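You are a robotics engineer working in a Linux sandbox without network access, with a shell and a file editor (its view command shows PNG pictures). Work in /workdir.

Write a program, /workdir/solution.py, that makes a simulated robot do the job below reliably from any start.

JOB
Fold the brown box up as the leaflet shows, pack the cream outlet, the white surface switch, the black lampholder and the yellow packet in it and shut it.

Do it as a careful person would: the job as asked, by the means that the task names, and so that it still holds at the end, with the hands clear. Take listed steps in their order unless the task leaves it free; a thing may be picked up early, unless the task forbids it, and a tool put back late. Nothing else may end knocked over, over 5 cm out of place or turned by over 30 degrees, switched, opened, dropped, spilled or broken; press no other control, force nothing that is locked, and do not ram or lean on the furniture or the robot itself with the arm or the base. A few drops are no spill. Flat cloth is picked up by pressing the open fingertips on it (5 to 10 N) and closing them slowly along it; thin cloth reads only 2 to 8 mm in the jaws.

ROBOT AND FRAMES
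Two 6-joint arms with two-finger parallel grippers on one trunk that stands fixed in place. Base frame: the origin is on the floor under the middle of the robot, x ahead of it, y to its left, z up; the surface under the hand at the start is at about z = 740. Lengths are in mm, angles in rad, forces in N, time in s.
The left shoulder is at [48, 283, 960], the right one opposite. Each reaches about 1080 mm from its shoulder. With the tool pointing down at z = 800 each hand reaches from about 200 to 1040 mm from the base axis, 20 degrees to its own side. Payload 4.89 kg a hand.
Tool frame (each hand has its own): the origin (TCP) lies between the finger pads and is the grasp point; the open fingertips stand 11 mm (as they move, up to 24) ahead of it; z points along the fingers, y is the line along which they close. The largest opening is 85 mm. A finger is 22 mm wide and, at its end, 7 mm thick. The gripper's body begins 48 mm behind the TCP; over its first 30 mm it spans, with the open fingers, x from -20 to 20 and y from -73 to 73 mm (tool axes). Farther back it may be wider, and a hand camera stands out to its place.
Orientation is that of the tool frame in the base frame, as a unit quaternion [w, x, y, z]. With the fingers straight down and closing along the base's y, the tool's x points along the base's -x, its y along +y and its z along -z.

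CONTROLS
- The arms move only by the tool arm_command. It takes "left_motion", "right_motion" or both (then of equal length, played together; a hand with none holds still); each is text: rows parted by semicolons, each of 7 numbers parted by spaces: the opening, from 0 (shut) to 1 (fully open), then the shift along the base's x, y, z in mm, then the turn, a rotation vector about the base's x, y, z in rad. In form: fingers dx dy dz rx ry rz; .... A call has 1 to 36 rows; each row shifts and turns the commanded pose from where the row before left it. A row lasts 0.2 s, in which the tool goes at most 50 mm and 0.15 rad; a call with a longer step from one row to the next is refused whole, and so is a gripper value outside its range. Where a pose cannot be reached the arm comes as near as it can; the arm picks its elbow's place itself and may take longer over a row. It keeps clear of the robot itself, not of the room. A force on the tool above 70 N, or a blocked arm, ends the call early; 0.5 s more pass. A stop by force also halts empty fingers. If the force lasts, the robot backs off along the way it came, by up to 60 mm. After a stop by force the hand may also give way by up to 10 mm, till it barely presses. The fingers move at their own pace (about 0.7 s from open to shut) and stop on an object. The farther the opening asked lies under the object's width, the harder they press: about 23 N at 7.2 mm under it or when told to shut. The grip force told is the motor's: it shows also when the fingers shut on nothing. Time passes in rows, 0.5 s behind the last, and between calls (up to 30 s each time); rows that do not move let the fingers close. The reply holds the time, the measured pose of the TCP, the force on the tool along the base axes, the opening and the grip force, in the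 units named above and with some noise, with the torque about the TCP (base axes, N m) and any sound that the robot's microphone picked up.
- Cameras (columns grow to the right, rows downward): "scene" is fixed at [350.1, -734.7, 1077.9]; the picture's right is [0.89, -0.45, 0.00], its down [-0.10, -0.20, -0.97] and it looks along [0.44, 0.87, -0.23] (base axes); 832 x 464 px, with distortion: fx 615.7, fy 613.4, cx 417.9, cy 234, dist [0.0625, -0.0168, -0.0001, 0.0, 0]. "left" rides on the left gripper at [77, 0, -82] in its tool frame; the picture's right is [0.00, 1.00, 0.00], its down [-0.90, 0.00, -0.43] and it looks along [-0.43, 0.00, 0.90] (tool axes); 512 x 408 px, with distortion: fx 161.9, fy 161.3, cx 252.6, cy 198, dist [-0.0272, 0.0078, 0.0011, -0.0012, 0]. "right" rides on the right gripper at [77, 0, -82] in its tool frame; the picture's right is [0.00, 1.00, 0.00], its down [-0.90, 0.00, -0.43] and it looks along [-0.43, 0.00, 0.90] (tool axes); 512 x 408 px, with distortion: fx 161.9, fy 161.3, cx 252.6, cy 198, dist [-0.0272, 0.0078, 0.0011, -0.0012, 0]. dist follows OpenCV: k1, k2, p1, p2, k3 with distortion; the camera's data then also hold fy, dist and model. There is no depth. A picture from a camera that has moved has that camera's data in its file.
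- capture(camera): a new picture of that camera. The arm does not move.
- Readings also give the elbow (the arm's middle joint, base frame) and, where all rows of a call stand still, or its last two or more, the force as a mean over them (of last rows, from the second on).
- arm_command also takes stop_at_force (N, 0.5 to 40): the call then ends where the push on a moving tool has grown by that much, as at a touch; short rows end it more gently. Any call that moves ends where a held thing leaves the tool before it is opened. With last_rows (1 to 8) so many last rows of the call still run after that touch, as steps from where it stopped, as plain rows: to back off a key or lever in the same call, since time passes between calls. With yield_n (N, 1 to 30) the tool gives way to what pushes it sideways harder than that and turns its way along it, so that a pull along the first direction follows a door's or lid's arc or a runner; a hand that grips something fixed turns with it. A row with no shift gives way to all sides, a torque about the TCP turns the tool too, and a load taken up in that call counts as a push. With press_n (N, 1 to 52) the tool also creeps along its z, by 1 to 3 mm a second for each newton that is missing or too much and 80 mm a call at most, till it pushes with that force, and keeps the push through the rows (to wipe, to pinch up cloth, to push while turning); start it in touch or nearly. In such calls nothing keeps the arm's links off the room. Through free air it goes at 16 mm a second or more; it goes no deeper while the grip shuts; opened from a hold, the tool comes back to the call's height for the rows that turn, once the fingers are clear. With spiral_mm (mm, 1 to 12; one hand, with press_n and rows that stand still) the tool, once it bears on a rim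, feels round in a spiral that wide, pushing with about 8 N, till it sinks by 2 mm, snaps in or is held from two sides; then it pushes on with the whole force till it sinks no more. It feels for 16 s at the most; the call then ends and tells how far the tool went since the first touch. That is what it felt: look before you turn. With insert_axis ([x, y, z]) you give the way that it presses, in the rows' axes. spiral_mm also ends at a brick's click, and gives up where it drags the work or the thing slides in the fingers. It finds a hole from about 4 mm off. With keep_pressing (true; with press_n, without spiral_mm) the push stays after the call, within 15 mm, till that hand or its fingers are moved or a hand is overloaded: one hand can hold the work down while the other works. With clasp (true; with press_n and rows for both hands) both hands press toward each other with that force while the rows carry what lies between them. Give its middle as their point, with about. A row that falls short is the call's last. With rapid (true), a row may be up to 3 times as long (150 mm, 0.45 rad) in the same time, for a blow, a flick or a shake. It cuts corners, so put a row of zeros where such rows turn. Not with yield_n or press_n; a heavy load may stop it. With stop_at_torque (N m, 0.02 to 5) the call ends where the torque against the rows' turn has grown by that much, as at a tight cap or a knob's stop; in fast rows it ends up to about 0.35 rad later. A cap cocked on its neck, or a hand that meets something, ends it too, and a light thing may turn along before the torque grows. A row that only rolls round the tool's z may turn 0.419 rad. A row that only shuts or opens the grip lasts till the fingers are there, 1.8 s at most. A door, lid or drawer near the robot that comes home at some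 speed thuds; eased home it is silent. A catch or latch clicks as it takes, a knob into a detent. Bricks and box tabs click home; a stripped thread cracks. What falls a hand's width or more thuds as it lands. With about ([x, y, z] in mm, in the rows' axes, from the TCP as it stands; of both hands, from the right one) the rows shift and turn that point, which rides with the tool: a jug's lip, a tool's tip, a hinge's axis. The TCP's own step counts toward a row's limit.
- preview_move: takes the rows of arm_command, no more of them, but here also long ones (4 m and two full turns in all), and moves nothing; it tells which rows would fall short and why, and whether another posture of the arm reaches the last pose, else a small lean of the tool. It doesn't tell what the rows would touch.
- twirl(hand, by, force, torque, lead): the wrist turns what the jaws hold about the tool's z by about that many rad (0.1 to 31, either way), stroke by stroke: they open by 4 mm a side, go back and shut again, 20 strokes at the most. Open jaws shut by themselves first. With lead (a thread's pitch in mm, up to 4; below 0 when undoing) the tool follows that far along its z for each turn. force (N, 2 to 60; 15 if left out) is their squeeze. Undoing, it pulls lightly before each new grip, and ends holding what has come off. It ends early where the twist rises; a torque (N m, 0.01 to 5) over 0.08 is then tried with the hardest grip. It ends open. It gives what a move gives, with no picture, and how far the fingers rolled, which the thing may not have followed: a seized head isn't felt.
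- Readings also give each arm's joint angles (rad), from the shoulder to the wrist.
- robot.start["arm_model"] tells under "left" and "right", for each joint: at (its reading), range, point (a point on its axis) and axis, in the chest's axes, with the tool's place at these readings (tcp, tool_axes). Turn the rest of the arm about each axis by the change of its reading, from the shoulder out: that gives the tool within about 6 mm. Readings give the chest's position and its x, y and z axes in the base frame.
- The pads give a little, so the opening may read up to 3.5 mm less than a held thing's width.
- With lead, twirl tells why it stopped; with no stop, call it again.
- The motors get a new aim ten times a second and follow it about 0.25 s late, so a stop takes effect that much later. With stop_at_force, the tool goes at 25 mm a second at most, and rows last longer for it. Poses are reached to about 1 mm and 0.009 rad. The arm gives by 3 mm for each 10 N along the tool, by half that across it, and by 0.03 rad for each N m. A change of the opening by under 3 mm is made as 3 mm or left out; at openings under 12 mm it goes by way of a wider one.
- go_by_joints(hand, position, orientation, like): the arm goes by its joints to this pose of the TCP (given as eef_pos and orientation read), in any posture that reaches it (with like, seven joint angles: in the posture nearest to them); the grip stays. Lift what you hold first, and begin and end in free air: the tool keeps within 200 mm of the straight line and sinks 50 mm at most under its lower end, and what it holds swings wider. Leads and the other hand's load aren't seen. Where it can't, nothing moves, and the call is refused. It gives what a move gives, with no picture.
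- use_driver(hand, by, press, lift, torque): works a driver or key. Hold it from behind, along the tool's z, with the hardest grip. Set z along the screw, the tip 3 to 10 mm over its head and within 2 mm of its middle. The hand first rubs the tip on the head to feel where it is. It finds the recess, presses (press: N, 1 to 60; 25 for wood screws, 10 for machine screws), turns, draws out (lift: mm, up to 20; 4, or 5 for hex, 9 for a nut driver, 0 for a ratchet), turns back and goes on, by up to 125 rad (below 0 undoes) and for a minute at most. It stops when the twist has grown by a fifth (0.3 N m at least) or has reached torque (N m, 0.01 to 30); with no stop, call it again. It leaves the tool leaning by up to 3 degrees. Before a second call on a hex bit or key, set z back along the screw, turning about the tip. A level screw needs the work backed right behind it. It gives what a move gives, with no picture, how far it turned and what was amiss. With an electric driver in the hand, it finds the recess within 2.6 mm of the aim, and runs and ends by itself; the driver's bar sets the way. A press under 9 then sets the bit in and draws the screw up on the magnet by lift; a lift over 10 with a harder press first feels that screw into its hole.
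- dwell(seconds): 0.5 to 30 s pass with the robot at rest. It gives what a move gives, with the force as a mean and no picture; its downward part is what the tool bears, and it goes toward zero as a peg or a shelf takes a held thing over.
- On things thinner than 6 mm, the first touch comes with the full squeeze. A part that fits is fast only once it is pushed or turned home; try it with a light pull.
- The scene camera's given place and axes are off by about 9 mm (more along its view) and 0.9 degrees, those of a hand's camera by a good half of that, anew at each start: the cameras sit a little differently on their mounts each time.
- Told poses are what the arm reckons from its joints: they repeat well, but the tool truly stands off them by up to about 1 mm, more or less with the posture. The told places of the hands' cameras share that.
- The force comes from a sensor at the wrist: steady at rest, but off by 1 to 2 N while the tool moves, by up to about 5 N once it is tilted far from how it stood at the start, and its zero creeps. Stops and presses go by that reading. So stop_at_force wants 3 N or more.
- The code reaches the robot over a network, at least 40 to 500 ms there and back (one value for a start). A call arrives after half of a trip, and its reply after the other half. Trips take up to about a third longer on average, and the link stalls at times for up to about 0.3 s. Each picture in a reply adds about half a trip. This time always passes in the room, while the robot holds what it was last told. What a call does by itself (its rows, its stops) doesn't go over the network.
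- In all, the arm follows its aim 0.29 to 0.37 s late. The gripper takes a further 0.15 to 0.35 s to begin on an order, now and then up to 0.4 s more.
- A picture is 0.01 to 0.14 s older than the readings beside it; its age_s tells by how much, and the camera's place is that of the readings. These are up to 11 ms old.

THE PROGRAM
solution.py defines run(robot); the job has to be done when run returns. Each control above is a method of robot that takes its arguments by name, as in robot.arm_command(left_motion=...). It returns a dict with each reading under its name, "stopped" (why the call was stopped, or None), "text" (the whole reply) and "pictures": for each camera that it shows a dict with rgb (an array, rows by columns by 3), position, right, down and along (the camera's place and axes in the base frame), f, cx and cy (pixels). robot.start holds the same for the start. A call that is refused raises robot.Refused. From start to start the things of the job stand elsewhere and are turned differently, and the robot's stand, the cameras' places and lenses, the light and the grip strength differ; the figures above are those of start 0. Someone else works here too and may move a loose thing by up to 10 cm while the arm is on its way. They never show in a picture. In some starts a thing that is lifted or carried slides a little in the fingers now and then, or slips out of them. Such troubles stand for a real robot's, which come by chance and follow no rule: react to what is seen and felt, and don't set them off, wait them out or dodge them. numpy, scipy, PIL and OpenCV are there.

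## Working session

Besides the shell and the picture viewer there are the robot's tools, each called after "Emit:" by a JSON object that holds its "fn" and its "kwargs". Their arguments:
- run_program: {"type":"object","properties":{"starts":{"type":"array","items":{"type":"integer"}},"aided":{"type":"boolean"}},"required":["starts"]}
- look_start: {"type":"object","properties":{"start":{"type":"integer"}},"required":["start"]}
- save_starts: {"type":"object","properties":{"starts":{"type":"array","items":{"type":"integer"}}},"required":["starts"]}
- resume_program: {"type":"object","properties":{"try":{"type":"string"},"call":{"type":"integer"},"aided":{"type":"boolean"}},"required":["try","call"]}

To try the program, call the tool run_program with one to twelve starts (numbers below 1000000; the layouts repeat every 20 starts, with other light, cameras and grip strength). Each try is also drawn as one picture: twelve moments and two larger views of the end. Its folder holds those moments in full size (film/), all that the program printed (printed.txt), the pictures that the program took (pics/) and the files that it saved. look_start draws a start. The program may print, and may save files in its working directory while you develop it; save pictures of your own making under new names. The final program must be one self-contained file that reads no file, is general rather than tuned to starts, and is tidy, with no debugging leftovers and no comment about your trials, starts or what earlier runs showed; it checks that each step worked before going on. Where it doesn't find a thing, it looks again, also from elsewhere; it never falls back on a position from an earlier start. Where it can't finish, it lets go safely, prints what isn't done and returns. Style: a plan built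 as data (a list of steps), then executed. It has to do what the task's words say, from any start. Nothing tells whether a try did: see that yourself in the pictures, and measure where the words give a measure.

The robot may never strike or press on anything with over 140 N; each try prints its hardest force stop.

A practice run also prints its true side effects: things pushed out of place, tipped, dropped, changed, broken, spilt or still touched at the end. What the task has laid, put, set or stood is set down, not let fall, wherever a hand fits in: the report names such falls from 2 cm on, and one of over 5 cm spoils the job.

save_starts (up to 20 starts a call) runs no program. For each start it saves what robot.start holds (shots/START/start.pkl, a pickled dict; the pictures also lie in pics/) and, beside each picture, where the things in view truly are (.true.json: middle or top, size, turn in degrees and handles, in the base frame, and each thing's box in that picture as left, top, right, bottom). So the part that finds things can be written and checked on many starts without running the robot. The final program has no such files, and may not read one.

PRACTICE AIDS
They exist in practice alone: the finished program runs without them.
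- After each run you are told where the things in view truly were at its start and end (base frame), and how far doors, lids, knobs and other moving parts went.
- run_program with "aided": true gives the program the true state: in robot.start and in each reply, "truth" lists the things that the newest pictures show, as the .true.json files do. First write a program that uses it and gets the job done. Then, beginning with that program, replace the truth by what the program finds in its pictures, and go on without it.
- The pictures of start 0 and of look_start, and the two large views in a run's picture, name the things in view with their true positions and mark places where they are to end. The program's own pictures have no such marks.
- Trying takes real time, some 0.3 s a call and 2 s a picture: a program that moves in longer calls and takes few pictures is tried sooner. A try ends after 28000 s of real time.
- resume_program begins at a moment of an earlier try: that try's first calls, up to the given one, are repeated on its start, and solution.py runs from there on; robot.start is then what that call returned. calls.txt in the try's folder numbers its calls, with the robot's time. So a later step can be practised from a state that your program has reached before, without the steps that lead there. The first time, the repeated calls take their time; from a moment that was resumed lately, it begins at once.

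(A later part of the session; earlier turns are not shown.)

```bash
cd /workdir && wc -l src/* && cat src/d_arms.py src/e_room.py
```

```text
  148 src/a_model.py
  191 src/b_vision.py
   73 src/c_items.py
  163 src/d_arms.py
  120 src/e_room.py
  429 src/f_steps.py
  211 src/g_job.py
 1335 total


# ----------------------------------------------------------------------------------------- moving

# The point between the fingertips, z above the table. With roll 0 the jaws close along y and the
# camera is on the -x side; lean is the angle by which the wrist stands off toward x and y.
Pose = namedtuple("Pose", "x y z roll lean_x lean_y width", defaults=(0, 0, 0, 0))

DOWN = np.diag([-1.0, 1.0, -1.0])
ARM_BASE = {hand: np.array([60.0, 420.0 * s]) for hand, s in SIDE.items()}
WRIST = 266.0
OPEN = 85.0
HOVER, TRAVEL, HIGH = 80.0, 130.0, 334.0


def tool_axes(pose):
    return turn([-pose.lean_y, pose.lean_x, 0]) @ turn([0, 0, pose.roll]) @ DOWN


def tip_ahead(width):
    return np.interp(width, [0, 13, 26, 42, 51, 68, 85], [24, 24.3, 23.8, 22.2, 20.7, 16.8, 10.9])


def tcp(pose):
    return np.array([pose.x, pose.y, TABLE + pose.z]) - tool_axes(pose)[:, 2] * tip_ahead(pose.width)


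def wrist_reach(z):
    """How far from its arm's base a wrist can be at this height above the table."""
    return np.hypot(np.sqrt(780 ** 2 - (TABLE + z - 960) ** 2) + 100, 127) - 8


def shifted(pose, place):
    x, y = lay(pose[:2], place)
    lean_x, lean_y = lay(pose[4:6], (0, 0, place[2]))
    return Pose(x, y, pose.z, pose.roll + place[2], lean_x, lean_y, pose.width)


class Arms:
    """Moves the hands through poses that are given in the frame at self.place."""

    def __init__(self, robot):
        self.robot, self.reading, self.place = robot, robot.start, np.zeros(3)
        self.aim = {hand: Pose(0, 0, 0, width=OPEN) for hand in HANDS}
        self.sync(*HANDS)

    def measured(self, hand):
        aim = self.aim[hand]
        axes = Rotation.from_quat(np.roll(self.reading[hand + "_orientation"], -1)).as_matrix()
        slant = np.linalg.norm(axes[:2, 2]) + 1e-9
        lean = -axes[:2, 2] / slant * np.degrees(np.arctan2(slant, -axes[2, 2]))
        upright = turn([lean[1], -lean[0], 0]) @ axes @ DOWN
        roll = aim.roll + wrap(np.degrees(np.arctan2(upright[1, 0], upright[0, 0])) - aim.roll)
        tip = self.reading[hand + "_eef_pos"] + axes[:, 2] * tip_ahead(aim.width) - (0, 0, TABLE)
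        return Pose(*tip, roll, *lean, aim.width)

    def sync(self, *hands):
        self.aim.update({hand: self.measured(hand) for hand in hands})

    def from_base(self, pose):
        return shifted(pose, (*lay(-self.place[:2], (0, 0, -self.place[2])), -self.place[2]))

    def at(self, hand, **changes):
        return self.from_base(self.measured(hand))._replace(**changes)

    def force(self, hand):
        return turn([0, 0, -self.place[2]]) @ self.reading[hand + "_ft_force"]

    def in_base(self, hand, pose):
        """The pose in the base frame, leaning toward the arm's base if it is out of reach upright."""
        pose = shifted(pose, self.place)
        wrist = pose[:3] - tool_axes(pose)[:, 2] * WRIST
        back = ARM_BASE[hand] - wrist[:2]
        excess = np.clip(np.linalg.norm(back) - wrist_reach(wrist[2]), 0, 150)
        lean = pose[4:6] + back / np.linalg.norm(back) * np.degrees(np.arcsin(excess / WRIST))
        return pose._replace(lean_x=lean[0], lean_y=lean[1])

    def fill_in(self, hands, goals, step, swing):
        """The poses, one for each hand and row, on straight lines from the present aims through the goals."""
        way = [[self.aim[hand] for hand in hands]]
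        for goal in goals:
            start = [a._replace(width=b.width) for a, b in zip(way[-1], goal)]
            count = max(max(np.linalg.norm(tcp(b) - tcp(a)) / step, np.linalg.norm(np.subtract(b, a)[3:6]) / swing)
                        for a, b in zip(start, goal))
            line = np.linspace(start, goal, int(count) + 2)[int(start == way[-1]):]
            way += [[Pose(*pose) for pose in poses] for poses in line]
        return way[1:]

    def row(self, hand, pose):
        before, self.aim[hand] = self.aim[hand], pose
        twist = Rotation.from_matrix(tool_axes(pose) @ tool_axes(before).T).as_rotvec()
        return " ".join(f"{v:.5f}" for v in [pose.width / OPEN, *(tcp(pose) - tcp(before)), *twist])

    def move(self, paths, step, swing=7.5, still=0, carrying=False, **options):
        """Runs each hand's list of poses, step mm and swing degrees a row, and then still rows of rest.
        Returns whether it was ended by a touch that was asked for, or by the loss of what is carried."""
        goals = [[self.in_base(hand, pose) for hand, pose in zip(paths, poses)] for poses in zip(*paths.values())]
        way = self.fill_in(paths, goals + goals[-1:] * still, step, swing)
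        while way:
            part, way = way[:36], way[36:]
            motion = {hand + "_motion": ";".join(self.row(hand, poses[i]) for poses in part)
                      for i, hand in enumerate(paths)}
            self.reading = self.robot.arm_command(**motion, **options)
            stop = self.reading["stopped"]
            if stop or "press_n" in options:
                self.sync(*paths)
            if stop and ("as was asked" in stop or carrying and "left the tool" in stop):
                return True
            if stop and "left the tool" not in stop:
                raise Failed(stop)
            if stop:
                row = int(re.search(r"row (\d+)", stop)[1])
                way = self.fill_in(paths, part[min(row, len(part) - 1):] + way, step, swing)
        return False

    def is_at(self, hand, goal, tolerance):
        now, goal = self.measured(hand), self.in_base(hand, goal)
        return np.max(np.abs(np.subtract(now, goal))) < tolerance

    def travel(self, step=44, **goals):
        """Takes one hand or both through free air, each to one pose."""
        for tolerance in (1.5, 3, 3):
            if all(self.is_at(hand, goal, tolerance) for hand, goal in goals.items()):
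                return
            self.sync(*goals)
            self.move({hand: [goal] for hand, goal in goals.items()}, step, still=1)
        if not all(self.is_at(hand, goal, 6) for hand, goal in goals.items()):
            raise Failed("a hand does not get to its place")

    def go(self, hand, *poses, step=44):
        for pose in poses:
            self.travel(step, **{hand: pose})

    def push(self, hand, *poses, step=8, **options):
        """Follows the poses whatever the card does."""
        return self.move({hand: poses}, step, **options)

    def touch(self, hand, pose, force=4, step=2):
        """Goes toward the pose until the hand meets something. Returns whether it did."""
        return self.push(hand, pose, step=step, stop_at_force=force)

    def grip(self, hand, width):
        self.sync(hand)
        self.push(hand, self.at(hand, width=width), step=20, still=5)
        return self.reading[hand + "_grip_width"]

    def let_go(self, hand):
        """Opens the jaws if they are shut on something."""
        width = self.reading[hand + "_grip_width"]
        if self.aim[hand].width < min(width - 1.2, 25):
            self.grip(hand, min(width + 14, OPEN))

    def press(self, hand, pose, force, **options):
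        """Comes down on a surface at the pose and bears on it."""
        self.sync(hand)
        if self.touch(hand, pose._replace(z=pose.z + 10), 8, 5):
            raise Failed("the hand meets something above its place")
        if not self.touch(hand, pose._replace(z=pose.z - 7), 5):
            raise Failed("the hand finds nothing to press on")
        self.push(hand, self.at(hand), still=5, press_n=force, insert_axis=[0, 0, -1], **options)

    def wait(self, seconds):
        self.reading = self.robot.dwell(seconds=seconds)


# ------------------------------------------------------------------------------------ making room

class Room:
    """What stands round the box. All that the views do not show as bare table counts as tall, and
    so does all behind it; only the board with its things is low."""

    CELL, CORNER, SHAPE = 4, np.array([100, -500]), (280, 350)

    def __init__(self, views, box, board):
        cells = grid(*map(np.arange, self.SHAPE)) * self.CELL + self.CORNER
        free = np.zeros(len(cells), bool)
        for view in views:
            blank = cv2.dilate(view.silhouette(box), np.ones((5, 5), np.uint8))
            bare = cv2.blur(np.float32(view.table | (blank > 0)), (3, 3))
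            slant = np.linalg.norm(cells - view.eye[:2], axis=1) / (view.eye[2] - TABLE)
            free |= np.all([view.read(bare, view.project(at_height(cells, TABLE + z))) > 0.6
                            for z in (0, np.clip(70 * (slant - 0.25), 0, 70))], 0)
        free = cv2.morphologyEx(np.uint8(free).reshape(self.SHAPE), cv2.MORPH_CLOSE, np.ones((3, 3))) > 0
        middle = int((box["y"] - self.CORNER[1]) / self.CELL)
        first = np.argmax(free[:, middle - 50:middle + 50].mean(1) > 0.7)
        self.edge = self.CORNER[0] + first * self.CELL - 25
        free[:first + 3] = True
        beyond = np.max(abs(lay(cells - board[:2], (0, 0, -board[2]))) - BOARD, 1).reshape(self.SHAPE)
        tall = np.maximum.accumulate(~free & (beyond > 14), 0)
        self.gaps = {name: (distance_transform_edt(~taken) - distance_transform_edt(taken)) * self.CELL
                     for name, taken in (("tall", tall), ("any", tall | (beyond < 0)))}

    def gap(self, kind, points, places):
        cells = (lay(points, places) - self.CORNER) / self.CELL
        gaps = map_coordinates(self.gaps[kind], cells.reshape(-1, 2).T, order=1, mode="nearest")
        return gaps.reshape(cells.shape[:-1])

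    def card_margin(self, box, places):
        """By how much the box, at each of the places, is clear of things and of the table's edge."""
        rim, places = rim_points(box), places[..., None, :]
        clear = self.gap("any", rim[:, :2], places) - np.where(rim[:, 2] > TABLE + 65, 45, 6)
        corners = lay(PANELS["bottom"].outline, places)[..., 0]
        return np.minimum(clear.min(-1), corners.min(-1) - self.edge - 6)

    def hand_margin(self, hand, pose, places):
        """By how much the hand, at a pose in the box frame, is clear of things and within its reach."""
        def point(*offset):
            return pose[:3] + tool_axes(pose) @ offset

        margins = [self.gap("tall", point(77, 0, -106)[:2], places) - 35]
        for s in (1, -1):
            finger = point(0, s * (pose.width / 2 + 3), 0)
            margins.append(self.gap("tall", point(0, s * 30, -90)[:2], places) - 42)
            margins.append(self.gap("any" if finger[2] < 50 else "tall", finger[:2], places) - 17)
        if pose.z <= 0:
            margins.append(abs(lay(pose[:2], places)[..., 0] - self.edge) - 22)
        wrist = point(0, 0, -WRIST)
        xy = lay(wrist[:2], places)
        away = {name: np.linalg.norm(xy - base, axis=-1) for name, base in ARM_BASE.items()}
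        spare = wrist_reach(wrist[2]) + (35 if pose.z < TRAVEL else 90) - away[hand]
        return np.min([*margins, away["left"] - 290, away["right"] - 290, xy[..., 0] - 210, spare], 0)

    def step_margin(self, step, box, places):
        hands = [self.hand_margin(hand, pose, places)
                 for hand, poses in ((step.hand, step.work), (OTHER[step.hand], step.hold))
                 for pose in [*poses, *lookouts(hand, *step.look)]]
        for pose in step.near:
            hands += [wrist_margin(step.hand, pose, step.hold[0], places),
                      wrist_margin(OTHER[step.hand], step.hold[0], pose, places)]
        return np.min([*hands, self.card_margin(box, places), 3 * (32 - abs(places[..., 2]))], 0)

    def station(self, steps, box):
        """Where to lay the box so that as many of the next steps as can be have room.
        Returns that place and the steps that it serves."""
        places = grid(self.edge + np.arange(90, 340, 8), box["y"] + np.arange(-160, 161, 8),
                      np.arange(-25, 26, 5))
        margins = np.minimum.accumulate([self.step_margin(step, shape, places)
                                         for step, shape in zip(steps, shapes_before(steps, box))], 0)
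        served = np.maximum(np.sum(margins > 8, 0), 1)
        spare = np.minimum(margins[served - 1, np.arange(len(places))], 25)
        best = np.argmax(15 * served + np.where(spare > 8, 2, 20) * (spare - 8) - effort(place_of(box), places) / 12)
        return places[best], steps[:served[best]]

    def next_place(self, box, goal):
        """Where to slide the box next, on a short way to the goal along which it meets nothing."""
        start = place_of(box)
        vias = start + grid(np.arange(-120, 121, 30), np.arange(-180, 181, 30),
                            np.linspace(0, goal[2] - start[2], 5))
        vias = np.vstack([goal, vias[effort(start, vias) > 25]])
        share = np.linspace(0, 1, 9)[:, None, None]
        margins = self.card_margin(box, np.vstack([start + share * (vias - start), vias + share * (goal - vias)]))
        clear = np.minimum(margins.min(0), min(margins[0, 0] - 2, margins[-1, 0] - 2, 15))
        via = vias[np.argmax(20 * clear - effort(start, vias) - effort(vias, goal))]
        return start + (via - start) * min(1, 170 / max(effort(start, via), 1))


def wrist_margin(hand, pose, other_pose, places):
    """By how much the other hand is clear of this one's wrist link, which points back along its arm."""
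    own, other = (p[:3] - tool_axes(p)[:, 2] * WRIST for p in (pose, other_pose))
    wrist = lay(own[:2], places)
    x, y = np.moveaxis(ARM_BASE[hand] - wrist, -1, 0)
    back = np.degrees(np.arctan2(y, x) + SIDE[hand] * np.arctan2(130, np.hypot(x, y)))
    apart = np.linalg.norm(lay((100, 0), at_height(wrist, back)) - lay(other[:2], places), axis=-1)
    return np.hypot(apart, max(own[2] - other[2] - 20, 0)) - 88


def effort(start, goal):
    return np.linalg.norm((goal - start)[..., :2], axis=-1) + 3 * abs(goal - start)[..., 2]


def lookouts(hand, x, y):
    """Where a hand waits and looks from, above its own side of the box, and where it takes a second look."""
    return Pose(x, y * SIDE[hand], TRAVEL), Pose(x - 65, (y - 40) * SIDE[hand], TRAVEL)


def folded(box, step):
    return box | {name: fold.angle for name, fold in step.folds.items()} | step.sets


def shapes_before(steps, box):
    for step in steps:
        yield box
        box = folded(box, step)
```

```bash
cd /workdir && cat src/f_steps.py
```

```text
# -------------------------------------------------------------------------------------- the steps

FINGER = 11.0


def outward(hand):
    """The roll at which a hand's jaws close along x and its camera points away from the other hand."""
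    return -90 * SIDE[hand]


def steps_between(start, end, size):
    return np.linspace(start, end, int(abs(end - start) / size) + 2)


class Crease:
    """Poses of shut fingers across a hinge: out is from the hinge to the side of the fingers."""

    def __init__(self, job, step, name, length):
        self.arms, self.hand, self.pose, self.length = job.arms, step.hand, step.work[0], length
        self.out = PANELS[name].out
        self.foot = self.pose[:2] - self.out * ((self.pose[:2] - PANELS[name].hinge) @ self.out)
        self.edge, self.z = length, 0

    def __call__(self, out, z):
        x, y = self.foot + self.out * (out + FINGER)
        return self.pose._replace(x=x, y=y, z=z)

    def now(self):
        pose = self.arms.at(self.hand)
        return (pose[:2] - self.foot) @ self.out - FINGER, pose.z

    def catch(self, out, up, bite):
        """Sets the fingers down beside an edge that rests at out, up, and feels for it.
        Near the table they go slowly, for they chatter on it."""
        arms, hand = self.arms, self.hand
        beside, z = out + 4 + up / 5, max(up - 10, -5)
        arms.go(hand, self(beside, z + 70))
        if arms.touch(hand, self(beside, z + 14), 8, 5):
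            raise Failed("something lies beside the edge")
        arms.push(hand, self(beside, max(z, 3.5)), step=3)
        arms.push(hand, self(beside, z), step=1, still=2)
        self.z = self.now()[1]
        arms.push(hand, self(beside, self.z), self(out - bite, self.z), step=1 + up / 10, still=4)
        self.edge = self.now()[0]

    def rim(self, angle):
        return self.length * np.array([cos(angle), sin(angle)])

    def arc(self, start, end):
        return [self.rim(a) - self.rim(start) for a in steps_between(start, end, 5)]

    def along(self, way, bite):
        return [self(self.edge - bite + out, self.z + up) for out, up in way]

    def drag(self, way, bite, still=4):
        """Takes the edge along by friction, through points (out, up) from where it rests. The fingers
        aim bite mm into the card, and the arm's give makes the force. Returns whether it is still there."""
        poses = self.along(way, bite)
        self.arms.push(self.hand, poses[0], step=1.5, still=2)
        self.arms.push(self.hand, *poses[1:], step=5, still=still)
        return self.arms.force(self.hand)[:2] @ self.out > 3

    def loosen(self, way, bite, rest):
        """Only the very fingertips get hold of a flat edge. This raises it a little and eases it
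        back to the height rest, where it stays and can be held firmly."""
        outs, ups = np.transpose(way)
        for depth in (bite, 1.3 * bite, 1.5 * bite):
            held = self.drag(way, depth, still=10)
            back = [self.along([(np.interp(up, ups, outs), up)], share * depth)[0]
                    for up, share in zip(np.linspace(ups[-1], rest, 5), (1, 0.7, 0.45, 0.2, 0))]
            self.arms.push(self.hand, *back, *self.along([(0, rest), (0, 3)], -3), step=4)
            if held:
                self.z += 0.5
                self.arms.push(self.hand, *self.along([(0, 0)], -3), step=1)
                return
            self.catch(self.length, 0, bite)
        raise Failed("the edge does not come up")

    def bend(self, start, end, radius):
        """Follows a standing panel from one angle to another."""
        way = []
        for a in steps_between(start, end, 10):
            if a <= 90:
                out, z = self.length * cos(a), min(self.length * sin(a) - 10, radius * sin(a) + 1)
            else:
                out, z = radius * cos(a), radius * sin(a) + CARD / 2 * (1 - cos(a))
            way.append(self(out + CARD / 2 * sin(a), max(z, 1)))
        self.arms.push(self.hand, *way, step=20)


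def fold_over(job, step):
    """Bends one panel past its mark, holds it till the crease has set and lets it back gently."""
    (name, fold), = step.folds.items()
    length = np.max((PANELS[name].outline - PANELS[name].hinge) @ PANELS[name].out)
    crease, now = Crease(job, step, name, length), job.box.get(name, 0)
    job.pin(step)
    if now < 30:
        crease.catch(*crease.rim(now), 5)
        if now < 12:
            crease.loosen(crease.arc(0, 21), 7.5, 9)
        crease.drag(crease.arc(max(now, 6), 50), 5.5)
        now, peak = 50, fold.peak
    else:
        job.arms.go(step.hand, crease(length * cos(now) + 15, 65), crease(length * cos(now) + 15, 25), step=20)
        peak = min(fold.peak + (fold.angle - now) / 0.6, fold.peak + 12)
    crease.bend(now, peak, length * 0.73)
    job.arms.wait(12)
    crease.bend(peak, min(55, fold.angle - 20), length * 0.73)


def turn_in_ears(job, step):
    """Sweeps each ear of a side inward and pinches it against the side, then straightens the side."""
    arms, hand, s = job.arms, step.hand, SIDE[step.hand]
    job.pin(step, 25)
    for end in (-1, 1):
        def jaws(x, y, z=9, width=50, lean=0):
            return Pose(end * x, s * y, z, 0, 0, s * lean, width)

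        arms.go(hand, jaws(135, 137, 70, 22, 12))
        if arms.touch(hand, jaws(135, 137, 11, 22, 12), 8, 5):
            raise Failed("something lies beside the ear")
        arms.push(hand, jaws(135, 130, 11, 22, 12), jaws(135, 128, 11, 50, 12), still=2)
        arms.push(hand, *[jaws(x, y, 11, lean=12) for x, y in [(135, 122), (129, 100), (116, 85)]],
                  jaws(100, 84.5), jaws(56, 84.5), step=6, swing=3)
        arms.push(hand, jaws(56, 84.5, width=18), still=14)
        arms.push(hand, jaws(56, 84.5), still=4)
        arms.push(hand, jaws(75, 84.5, 90), step=6)
    clear = Pose(0, s * 125, 35, outward(hand))
    arms.go(hand, clear._replace(z=90), clear)
    arms.push(hand, clear._replace(y=s * 101), still=2)
    arms.push(hand, clear)


def straddle(hand, y, x, z, tilt, width):
    """Open jaws across a wall that runs along y, with the tip of the pad on the -x side at x, z."""
    return Pose(x + width / 2 * cos(tilt), y, z + width / 2 * sin(tilt), outward(hand), -tilt, 0, width)


def raise_front_wall(job, step):
    """Lifts the front wall by the edge of its inner wall, on a way that curls the inner wall over."""
    wall, top = (job.box.get(name, 0) for name in step.folds)
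    out, up = 49.3 * cos(wall) + 53.3 * cos(wall + top), 49.3 * sin(wall) + 53.3 * sin(wall + top)
    crease = Crease(job, step, "front wall", 102.6)
    job.pin(step)
    crease.catch(out, up, 4)
    if up < 6:
        crease.loosen([(0, 0), (-0.4, 8.5), (-1.8, 17)], 4, 4)
    curl = [(102, 8.5), (99, 23), (93, 35), (84, 42), (72, 47), (57, 54), (37, 63), (15, 68), (-7, 69), (-28, 65)]
    crease.drag([(0, 0)] + [(x - out, z - crease.z) for x, z in curl if x < out - 0.5 and z > crease.z], 5)
    job.arms.wait(10)
    job.arms.push(step.hand, crease(0, 80), crease(38, 95), crease(68, 100), step=15)


def roll_in_inner_wall(job, step):
    """One finger stands the front wall up while the other rolls the inner wall over the ears. The
    jaws then pinch both walls together, and a push from above clicks the tabs in."""
    arms, hand = job.arms, step.hand

    def jaws(x, z, tilt, width=42):
        return straddle(hand, 30, x, z, tilt, width)

    if job.inspect(FRONT_WALL):
        job.pin(step)
    else:
        raise_front_wall(job, FRONT_WALL)
    arms.go(hand, jaws(-190, 110, 10), jaws(-190, 58, 10))
    arms.push(hand, jaws(-170, 52, 20), jaws(-125, 48, 30), jaws(-100, 46, 30), step=5, swing=3)
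    roll = [(32, 30, 54), (25, 27, 54), (22, 24, 51), (17, 20, 46), (17, 16, 43), (17, 12, 39), (18, 6, 33)]
    pinch = [(20, 0, 26), (7, 0, 29), (7, 0, 24), (7, 0, 18), (7, 0, 12), (7, 0, 6)]
    for z, tilt, width in roll + pinch:
        arms.push(hand, jaws(-86 if tilt else -84, z, tilt, width), step=5, swing=3, still=2)
        if arms.reading[hand + "_grip_width"] > width + 9:
            raise Failed("the inner wall jams in the jaws")
    arms.push(hand, jaws(-90, 7, 0, 22), still=3)
    top = Pose(-78, 30, 52, outward(hand), width=0)
    arms.go(hand, jaws(-90, 115, 0, 22), top._replace(z=115), step=25)
    arms.press(hand, top, 30)


def along_lid(wall, lid, length):
    """Out from the back wall's hinge and up, of the point that lies length into the lid."""
    return np.array([cos([wall, wall + lid]), sin([wall, wall + lid])]) @ (49.2, length)


def raise_back_wall(job, step):
    """Lifts the lid a little by the edge of its flap, hooks a leaning finger under its wing and
    swings it up until the back wall stands."""
    arms, hand = job.arms, step.hand

    def hook(wall, lid, y):
        out, up = along_lid(wall, lid, 118)
        return Pose(88.5 + out, y, max(up - 20 + (min(y, 129) - 129) / 0.58, 8), outward(hand), 0, 30)

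    job.pin(step)
    wall, lid = (job.box.get(name, 0) for name in ("back wall", "lid"))
    edge = along_lid(wall, lid, 194.1)
    if edge[1] < 42:
        crease = Crease(job, step, "back wall", 243.3)
        crease.catch(*edge, 3.5)
        way = [along_lid(*shape, 194.1) - edge for shape in [(3, 4), (6, 10), (7, 16), (7, 22), (7, 29)]]
        crease.loosen([(0, 0)] + [point for point in way if point[1] > 0], 3.5, 52 - edge[1])
        arms.go(hand, crease(250, 110))
        wall, lid = 0, 15
    clear = hook(wall, lid, 152)
    arms.go(hand, clear._replace(z=clear.z + 90), clear._replace(z=clear.z + 10))
    arms.push(hand, clear, step=4)
    arms.touch(hand, hook(wall, lid, 129), 4, 4)
    way = [hook(a, np.interp(a, [wall, wall + 10], [lid, 24]), np.interp(a, [wall + 5, wall + 40], [129, 121]))
           for a in steps_between(wall, 86, 5)]
    arms.push(hand, *way, step=12)
    arms.wait(2)
    arms.push(hand, *[hook(a, 14, 121) for a in steps_between(86, 30, 5)], step=12)
    arms.go(hand, hook(30, 14, 160), Pose(40, 185, TRAVEL, outward(hand)))


def lay_lid_down(job, step):
    """Presses the lid back on to the table, where its flap and wings can be creased."""
    arms, hand = job.arms, step.hand
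    crease = Crease(job, step, "back wall", 100)
    job.pin(step)
    way = [crease(100 * cos(a) - 2 * FINGER, 100 * sin(a) + CARD) for a in steps_between(72, 2, 8)]
    arms.go(hand, way[0])
    arms.push(hand, *way, step=12)
    arms.push(hand, way[-1]._replace(z=CARD - 5), step=1)
    arms.wait(12)
    arms.push(hand, arms.at(hand, z=50), step=5)


def raise_lid(job, step):
    """Takes the lid by its left wing and stands it up until the back wall's crease has set."""
    arms, hand = job.arms, step.hand

    def on_wing(a, width, back=0):
        out, up = 130 + back * sin(20), 16 + back * cos(20)
        return Pose(81.5 + out * cos(a) - up * sin(a), 87.5 if width == 0 else 92,
                    CARD / 2 + out * sin(a) + up * cos(a), 0, 20 - a, 0, width)

    job.pin(step)
    now = job.box["back wall"] + 0.6 * job.box["lid"]
    arms.go(hand, on_wing(now, 44, 50))
    if arms.touch(hand, on_wing(now, 44), 8, 5):
        raise Failed("the fingers land on the wing")
    arms.push(hand, on_wing(now, 0), still=5)
    arms.push(hand, *[on_wing(a, 0) for a in steps_between(now, 90, 5)], step=20, swing=3.5)
    arms.wait(10)
    arms.push(hand, *[on_wing(a, 0) for a in steps_between(90, 56, 5)], step=20, swing=3.5)
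    arms.push(hand, on_wing(56, 44), still=5)
    arms.go(hand, on_wing(56, 44, 60), Pose(40, 130, 200))


def take(arms, hand, item, grasp):
    """Grips a thing by its sides or, if the fingers have no room there, by its ends.
    Returns the thing's size between the jaws."""
    crosswise = grasp.roll - np.copysign(90, grasp.roll + arms.place[2])
    for roll, size, play in ((grasp.roll, item.width, 16), (grasp.roll, item.width, 6), (crosswise, item.length, 9)):
        pose = grasp._replace(roll=roll, width=size + play)
        arms.go(hand, arms.at(hand, z=HOVER), pose._replace(z=HOVER))
        arms.touch(hand, pose, 6, 5)
        if arms.at(hand).z < pose.z + 6:
            if abs(arms.grip(hand, size - item.squeeze) - size) < 6:
                return size
            arms.grip(hand, pose.width)
            raise Failed(f"the {item.name} is not in the jaws")
    raise Failed(f"the fingers have no room round the {item.name}")


def set_down(arms, hand, item, size):
    """Lowers a held thing until it stands, a little farther on if it meets a wall or its neighbour."""
    x = arms.at(hand).x
    for shift in (0, 8, -8):
        arms.push(hand, arms.at(hand, x=x + shift, z=arms.at(hand).z + abs(shift)), still=1)
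        arms.sync(hand)
        if not arms.touch(hand, arms.at(hand, z=item.grasp + 13), 5, 5):
            arms.touch(hand, arms.at(hand, z=item.grasp - 4), 3)
        if arms.at(hand).z < item.grasp + 18:
            break
    arms.grip(hand, size + 8)


def pack(job, step):
    """Takes a thing from where it lies and sets it down in its slot. Held by its ends it does not
    go in there, so it is put where the next attempt can take it by its sides."""
    arms, hand, item = job.arms, step.hand, step.item
    arms.go(OTHER[hand], step.hold[0])
    arms.go(hand, Pose(0, -190, TRAVEL, width=OPEN))
    size = take(arms, hand, item, job.reach_for(hand, item))
    above = Pose(*item.slot, item.grasp + 70, width=size - item.squeeze)
    if size > item.width and item is ITEMS[-1]:
        above = arms.from_base(above._replace(x=job.board[0], y=job.board[1]))
    elif size > item.width:
        above = above._replace(x=4, roll=np.copysign(90, arms.at(hand).roll))
    lost = False
    try:
        lost = (arms.push(hand, arms.at(hand, z=above.z), step=15, carrying=True)
                or arms.push(hand, above, step=25, still=1, carrying=True)
                or job.follow_box() and arms.push(hand, above, step=25, still=1, carrying=True))
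    finally:
        if not lost:
            set_down(arms, hand, item, size)
    if lost:
        raise Failed(f"the {item.name} has slipped out of the jaws")


def behind_lid(hand, angle, lid, width, inset, tilt):
    """Open jaws whose far pad lies on the outside of the lid, inset from the flap's crease.
    angle is the lid's slope, of which at least lid is in the lid's own crease."""
    wall, out = min(90, angle - lid), 152.9 - inset
    x = 81.5 + 49.2 * cos(wall) + out * cos(angle) + CARD / 2 * sin(angle)
    z = CARD / 2 + 49.2 * sin(wall) + out * sin(angle) - CARD / 2 * cos(angle)
    return straddle(hand, 35, x - width * cos(tilt), z - width * sin(tilt), tilt, width)


def shut(job, step):
    """Pushes the lid over, squeezes its flap in behind the front wall and presses the lid home.
    The other hand first holds the front wall down and then backs the box up from behind."""
    arms, hand, other = job.arms, step.hand, OTHER[step.hand]
    lid = job.box["lid"]
    slope = job.box["back wall"] + lid

    def on_lid(angle, width=76, tilt=-15):
        return behind_lid(hand, angle, lid, width, np.interp(angle, [90, 128], [12, 35]), tilt)

    def press_on(poses, force):
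        if arms.push(hand, *poses, step=3, swing=3, stop_at_force=force):
            raise Failed("the lid catches on the box")

    pin, backstop, behind = step.hold
    over = rim_points(job.box)[:, 2].max() - TABLE + 30
    arms.go(hand, arms.at(hand, z=over))
    job.pin(step, 20)
    clear = behind_lid(hand, slope - 10, lid, 76, 0, -15)
    arms.go(hand, clear._replace(z=over), clear, step=20)
    try:
        arms.push(hand, *map(on_lid, steps_between(slope - 5, 125, 5)), step=10)
        press_on(map(on_lid, (128, 131, 134, 137)), 8)
        for width in (68, 60, 53):
            arms.push(hand, on_lid(137, width), still=2)
        arms.go(other, pin._replace(x=pin.x - 15, z=pin.z + 15), pin._replace(x=-110, y=-170, z=110, width=40),
                behind, behind._replace(y=-100, z=70), backstop._replace(x=behind.x))
        arms.push(other, backstop, step=5)
        tuck = [(141, 52, -9), (145, 49, -2), (149, 46, 6), (153, 43, 14), (156, 42, 18)]
        home = [(-67, 62, 25), (-68, 58, 20), (-76, 57, 10)]
        press_on([on_lid(*shape) for shape in tuck] + [straddle(hand, 35, *point, 42) for point in home], 12)
        arms.push(hand, *[straddle(hand, 35, -76, z, 0, 42) for z in (54, 50)], step=3, swing=3, stop_at_force=10)
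        arms.wait(10)
    finally:
        if arms.at(other).x > 0:
            arms.go(other, backstop._replace(x=behind.x), step=3)
            arms.go(other, behind._replace(y=-100, z=70), behind)
        arms.push(hand, arms.at(hand, z=arms.at(hand).z + 25), step=3)
        arms.go(hand, arms.at(hand, z=250), step=15)


# --------------------------------------------------------------------------------------- the plan

# work and hold: the outermost poses of the working hand and of the other; hold[0] pins the box.
# look: the place from which the result is inspected. folds: the hinge angles that are then measured.
# sets: those that follow from them. near: where the working hand comes nearest to the pinning arm.
Step = namedtuple("Step", "name action hand work hold look folds sets near item", defaults=({}, {}, (), None))
Fold = namedtuple("Fold", "angle least most peak", defaults=(-20, 180, None))


def pin_at(hand, x, y, width=60, roll=None):
    return [Pose(x, y, CARD, outward(hand) if roll is None else roll, width=width)]


def side_step(hand):
    s = SIDE[hand]
    return Step(f"raise the {hand} side", fold_over, hand, [Pose(0, s * 160, 0, outward(hand))],
                pin_at(OTHER[hand], 0, -s * 55), (60, 120), {f"{hand} side": Fold(81, 70, 100, 136)})


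def ears_step(hand):
    s = SIDE[hand]
    return Step(f"turn in the {hand} ears", turn_in_ears, hand,
                [Pose(x, s * 135, 11, 0, 0, s * 12, 40) for x in (-135, 135)],
                pin_at(OTHER[hand], 0, -s * 55), (60, 120),
                {f"{hand} front ear": Fold(88, 60), f"{hand} back ear": Fold(88, 60), f"{hand} side": Fold(80, 74)},
                near=[Pose(x, s * 80, 9) for x in (-70, 70)])


def wing_step(hand):
    s = SIDE[hand]
    return Step(f"fold the {hand} wing", fold_over, hand, [Pose(205, s * 148, 0, outward(hand))],
                pin_at(OTHER[hand], 195, -s * 55, 50), (220, 120), {f"{hand} wing": Fold(93, 86, 110, 159)})


FRONT_WALL = Step("raise the front wall", raise_front_wall, "left", [Pose(-199, 18, 0)],
                  pin_at("right", 45, -30, 30, 135), (55, 120), {"front wall": Fold(44, 32), "wall top": Fold(45, 32)},
                  near=[Pose(-59, 18, 65)])

SHUT = Step("shut the lid", shut, "left",
            [behind_lid("left", 40, 13, 76, 0, -15), straddle("left", 35, -67, 62, 25, 42)],
            [Pose(-80, -45, 52, 0, -30, 0, 50), Pose(93.9, 5, 30, 0, 0, -25, 40), Pose(120, -170, 110, 0, 0, -25, 40)],
            (20, 200), {"back wall": Fold(89, 85), "lid": Fold(91, 86)}, {"flap": 88})


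def pack_step(item):
    """A box with things in it is not slid again, so packing needs the room for all that follows."""
    slots = [Pose(*each.slot, 15, width=each.width) for each in ITEMS]
    return Step(f"pack the {item.name}", pack, "right", slots + SHUT.hold, [Pose(0, 230, TRAVEL)] + SHUT.work,
                SHUT.look, item=item)


PLAN = [
    side_step("right"),
    side_step("left"),
    ears_step("left"),
    ears_step("right"),
    FRONT_WALL,
    Step("roll in the inner wall", roll_in_inner_wall, "left",
         [straddle("left", 30, -190, 58, 10, 42), straddle("left", 30, -125, 48, 30, 42)], FRONT_WALL.hold, (55, 120),
         {"front wall": Fold(90, 84)}, {"wall top": 90, "inner wall": 90, "left side": 89, "right side": 89},
         FRONT_WALL.near),
    Step("raise the back wall", raise_back_wall, "left", [Pose(341, 30, 0), Pose(252, 152, 8, -90, 0, 30)],
         pin_at("right", -40, -15, 40, 0), (40, 150), {"back wall": Fold(32, 22), "lid": Fold(26)}),
    Step("lay the lid down", lay_lid_down, "left", [Pose(102, 55, 98), Pose(170, 55, CARD)],
         pin_at("right", -40, -15, 40, 0), (40, 150), {"back wall": Fold(8, -5, 20), "lid": Fold(10)}),
    Step("fold the flap", fold_over, "left", [Pose(345, 35, 0)], pin_at("right", 165, -45), (240, 120),
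         {"flap": Fold(68, 58, 88, 118)}, near=[Pose(282, 35, 28)]),
    wing_step("left"),
    wing_step("right"),
    Step("stand the lid up", raise_lid, "left", [Pose(230, 92, 60, 0, 20, 0, 44), Pose(65, 88, 131, 0, -70)],
         pin_at("right", 0, -45, 50), (40, 120), {"back wall": Fold(42, 30), "lid": Fold(0)}),
    *map(pack_step, ITEMS),
    SHUT,
]
```

```bash
cd /workdir && cat src/g_job.py && cat dev/build.sh
```

```text
class Job:
    """Carries out the plan and keeps track of the box."""

    def __init__(self, robot):
        self.robot, self.arms = robot, Arms(robot)
        self.mounts = {hand: np.zeros(7) for hand in HANDS}
        self.box = self.board = self.room = None
        self.loaded = False

    def view(self, hand):
        return View(hand, self.robot.capture(camera=hand)["pictures"][hand], self.mounts[hand])

    def keep(self, box):
        self.box, self.arms.place = box, place_of(box)

    def survey(self):
        """Finds the blank, calibrates the hand cameras on it and maps what stands round it."""
        arms = self.arms
        arms.travel(**{hand: arms.at(hand, z=HIGH) for hand in HANDS})
        for y in (30, 130, -70):
            views = []
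            for x in (720, 470):
                arms.travel(**{hand: Pose(x, y + 200 * s, HIGH, width=OPEN) for hand, s in SIDE.items()})
                views += map(self.view, HANDS)
            box = search_box(views[::2], {}, [(600, 200, heading) for heading in (0, 90, 180, 270)], 240, 45)
            middle, close = lay((40, 0), place_of(box)), []
            for hand, s in SIDE.items():
                away = middle - ARM_BASE[hand]
                x, y = ARM_BASE[hand] + away * min(1, 850 / np.linalg.norm(away))
                arms.go(OTHER[hand], Pose(470, middle[1] - s * 350, HIGH, width=OPEN))
                for roll, z in ((0, 240), (-90, 160), (90, 160), (0, 100)):
                    arms.go(hand, Pose(x + 20 * cos(roll), y + 20 * sin(roll), z, roll, width=OPEN))
                    close.append(self.view(hand))
                arms.go(hand, Pose(470, middle[1] + s * 350, HIGH, width=OPEN))
            box, _, count = fit_box(views + close, box, {"x": 20, "y": 20, "heading": 5}, (14, 9, 4, 2, 2), True)
            if count > 1500:
                self.keep(box)
                self.board = find_board(views[1::2])[1]
                self.room = Room(views + close, box, self.board)
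                return
            for mount in self.mounts.values():
                mount[:] = 0
        raise Failed("the blank is not to be seen")

    def locate(self, views, box, hinges=()):
        """Measures the place of a box that is thought to be as given, and searches for it if it is
        not there. The named hinges may have any angle and are measured too. None if nothing fits."""
        spread = {name: 15 if name in hinges else 4 for name in box} | {"x": 8, "y": 8, "heading": 3}
        for lost in (False, True):
            found = box = search_box(views, box, [place_of(box)], 120, 40) if lost else box
            if hinges:
                found = best_angles(views, box, hinges)
                rough = fit_box(views, found, spread, (9, 4))[0]
                found = best_angles(views, box | {name: rough[name] for name in PLACE}, hinges)
            found, error, count = fit_box(views, found, spread)
            if count > 40 and conflict(views, found) < 0.02 and max(error[name] for name in PLACE) < 2:
                return box | {name: found[name] for name in box if name in (*PLACE, *hinges, "back wall", "lid")}
        return None

    def look(self, box, hinges=(), views=()):
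        """Measures the box from where the hands are, or else from higher up."""
        arms = self.arms
        for rise in (0, 70, 70):
            if rise:
                views = ()
                arms.travel(**{hand: arms.at(hand, z=arms.at(hand).z + rise) for hand in HANDS})
            found = self.locate([*views, *map(self.view, HANDS)], box, hinges)
            if found:
                return found
        raise Failed("the box is not to be seen")

    def follow_box(self):
        """Looks whether the box is still in its place. Returns True if it has been moved."""
        box = self.look(self.box)
        moved = effort(place_of(box), self.arms.place) > 8
        if moved:
            self.keep(box)
        return moved

    def slide(self, goal):
        """Slides the box under two fingertips. They can only turn it while it moves, so they stir."""
        arms, start = self.arms, self.arms.place
        arms.go("left", Pose(0, 0, TRAVEL, width=OPEN), Pose(0, 0, 65, width=OPEN))
        arms.touch("left", Pose(0, 0, 12, width=OPEN), 8, 5)
        shift, swing = lay(goal[:2] - start[:2], (0, 0, -start[2])), goal[2] - start[2]
        rounds = np.ceil(max(abs(swing) - np.linalg.norm(shift) / 10, 0) / 5)
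        way = []
        for t in np.linspace(0, 1, 2 + 10 * int(rounds)):
            radius = 9 * min(1, 3 * rounds * t, 3 * rounds * (1 - t))
            x, y = 1.08 * t * shift + lay((radius, 0), (0, 0, 360 * rounds * t))
            way.append(Pose(x, y, CARD - 4, 1.08 * t * swing, width=OPEN))
        arms.push("left", way[0], step=3, still=1)
        arms.push("left", *way[1:], step=10, swing=1.2, still=1)
        arms.go("left", arms.at("left", z=TRAVEL))
        self.keep(self.box | dict(zip(PLACE, goal)))
        arms.go("left", Pose(40, 0, 170, width=OPEN))
        self.keep(self.look(self.box))

    def make_room(self, steps):
        """Slides the box to where the next steps have room, unless the first one has room as it is."""
        arms, room = self.arms, self.room
        if self.loaded or room.step_margin(steps[0], self.box, arms.place) > -1:
            return
        goal, served = room.station(steps, self.box)
        arms.go("right", arms.from_base(Pose(min(goal[0], self.box["x"]), min(goal[1], self.box["y"]) - 280, 230)))
        for _ in range(10):
            self.slide(room.next_place(self.box, goal))
            shapes = shapes_before(served, self.box)
            margin = min(room.step_margin(step, box, arms.place) for step, box in zip(served, shapes))
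            if margin > 3 or effort(arms.place, goal) < 6:
                return
        if room.step_margin(steps[0], self.box, arms.place) < -10:
            raise Failed("the box does not slide to where there is room")

    def withdraw(self, hand, lookout):
        """Lifts a hand and takes it, on its own side, to where it sees the box."""
        arms, s = self.arms, SIDE[hand]
        arms.let_go(hand)
        up = arms.at(hand, z=max(arms.at(hand).z, TRAVEL))
        arms.go(hand, up, up._replace(y=s * max(s * up.y, s * lookout.y)), lookout)

    def pin(self, step, force=35):
        """Pins the box with one hand, brings the working hand above its work and measures the box.
        The working arm reaches out last, for it would meet the other's wrist while that is up."""
        arms, hand, other, pin = self.arms, step.hand, OTHER[step.hand], step.hold[0]
        ready = step.work[0]._replace(z=max(TRAVEL, arms.at(hand).z))
        aside = ready._replace(y=SIDE[hand] * max(130, abs(ready.y)))
        arms.travel(**{hand: aside._replace(x=pin.x), other: pin._replace(y=SIDE[other] * 120, z=TRAVEL)})
        arms.go(other, pin._replace(z=TRAVEL), pin._replace(z=pin.z + 62))
        arms.press(other, pin, force, keep_pressing=True)
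        arms.go(hand, aside, ready)
        before, on_lid = arms.place, pin.x > 131
        tipped = {"bottom": self.box.get("back wall", 0), "back wall": 0, "lid": 0} if on_lid else {}
        box = self.locate([self.view(hand) for hand in HANDS], self.box | tipped)
        if not box:
            raise Failed("the box is not to be seen")
        self.keep(self.box | {name: box[name] for name in PLACE} if on_lid else box)
        if effort(before, arms.place) > 15:
            raise Failed("the box has been moved")

    def reach_for(self, hand, item):
        """Finds a thing and brings the open hand over it, till it is seen to lie where the hand
        came for. Returns the pose to grasp it in."""
        arms = self.arms
        for x, y in [*(self.board[:2] + [(30, 0), (30, 110), (-70, 60), (-70, -60), (30, -110)]), arms.place[:2]]:
            arms.go(hand, arms.at(hand, z=150), arms.from_base(Pose(x, y, 150, width=OPEN)))
            seen = spot_item(self.view(hand), item, (x, y), 260)
            for _ in range(4):
                if seen is None or seen.x < self.room.edge:
                    break
                aimed = seen
                arms.go(hand, *[arms.from_base(aimed._replace(z=z, width=OPEN)) for z in (arms.at(hand).z, HOVER)])
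                seen = spot_item(self.view(hand), item, aimed[:2], 130)
                if seen and np.hypot(seen.x - aimed.x, seen.y - aimed.y) < 10:
                    return arms.from_base(seen._replace(roll=aimed.roll + wrap(seen.roll - aimed.roll, item.period)))
        raise Failed(f"the {item.name} is not to be seen")

    def is_packed(self, hand, item):
        arms = self.arms
        arms.go(hand, arms.at(hand, z=max(HOVER, arms.at(hand).z)), Pose(*item.slot, HOVER, width=OPEN))
        self.follow_box()
        return spot_item(self.view(hand), item, lay(item.slot, arms.place), 15) is not None

    def inspect(self, step):
        """Looks at the box and tells whether the step has had its effect."""
        if step.item:
            return self.is_packed(step.hand, step.item)
        for hand in (step.hand, OTHER[step.hand]):
            self.withdraw(hand, lookouts(hand, *step.look)[0])
        views = [self.view(hand) for hand in HANDS]
        self.arms.travel(**{hand: lookouts(hand, *step.look)[1] for hand in HANDS})
        seen = self.look(folded(self.box, step), step.folds, views)
        done = all(fold.least <= seen[name] <= fold.most for name, fold in step.folds.items())
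        self.keep(seen | step.sets if done else self.box | {name: seen[name] for name in (*PLACE, *step.folds)})
        return done

    def perform(self, steps):
        """Does the first of the steps, again if need be, until it is seen to be done."""
        step = steps[0]
        for _ in range(5):
            self.make_room(steps)
            self.loaded |= step.item is not None
            try:
                step.action(self, step)
            except Failed as trouble:
                print(f"{step.name}: {trouble}")
            if self.inspect(step):
                return
        raise Failed("it does not work")

    def clear_hands(self):
        for hand in HANDS:
            try:
                self.arms.let_go(hand)
                self.arms.go(hand, self.arms.at(hand, z=250))
            except (Failed, self.robot.Refused) as trouble:
                print(f"the {hand} hand is not clear: {trouble}")


def run(robot):
    job, steps = Job(robot), list(PLAN)
    try:
        job.survey()
        while steps:
            job.perform(steps)
            print("done:", steps.pop(0).name)
    except (Failed, robot.Refused) as trouble:
        print(f"stopped: {trouble}\nnot done: " + ", ".join(step.name for step in steps))
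    job.clear_hands()
#!/bin/bash
# build.sh            -> final program
# build.sh dev [until] -> with hooks;  build.sh res TRY STEP [until] -> resume (prints the call number)
cd /workdir
cat src/*.py > solution.py
if [ "$1" = dev ]; then echo "DEV=dict(drop=${DROP:-0},cross=${CROSS:-0},catch=${CATCH:-0},until=${2:-99},first=${3:-0})" >> solution.py; cat dev/hook.py >> solution.py; fi
if [ "$1" = res ]; then d=$(ls -d runs/$2*); c=$(grep "^\[$3\] call" $d/trace.txt | awk '{print $3}'); echo "resume $d call $c"
  echo "DEV=dict(drop=${DROP:-0},cross=${CROSS:-0},catch=${CATCH:-0},first=$3,until=${4:-99},call=$c,state='/workdir/$d/state$3.pkl')" >> solution.py; cat dev/hook.py >> solution.py; fi
python -c "exec(open('solution.py').read())"
```

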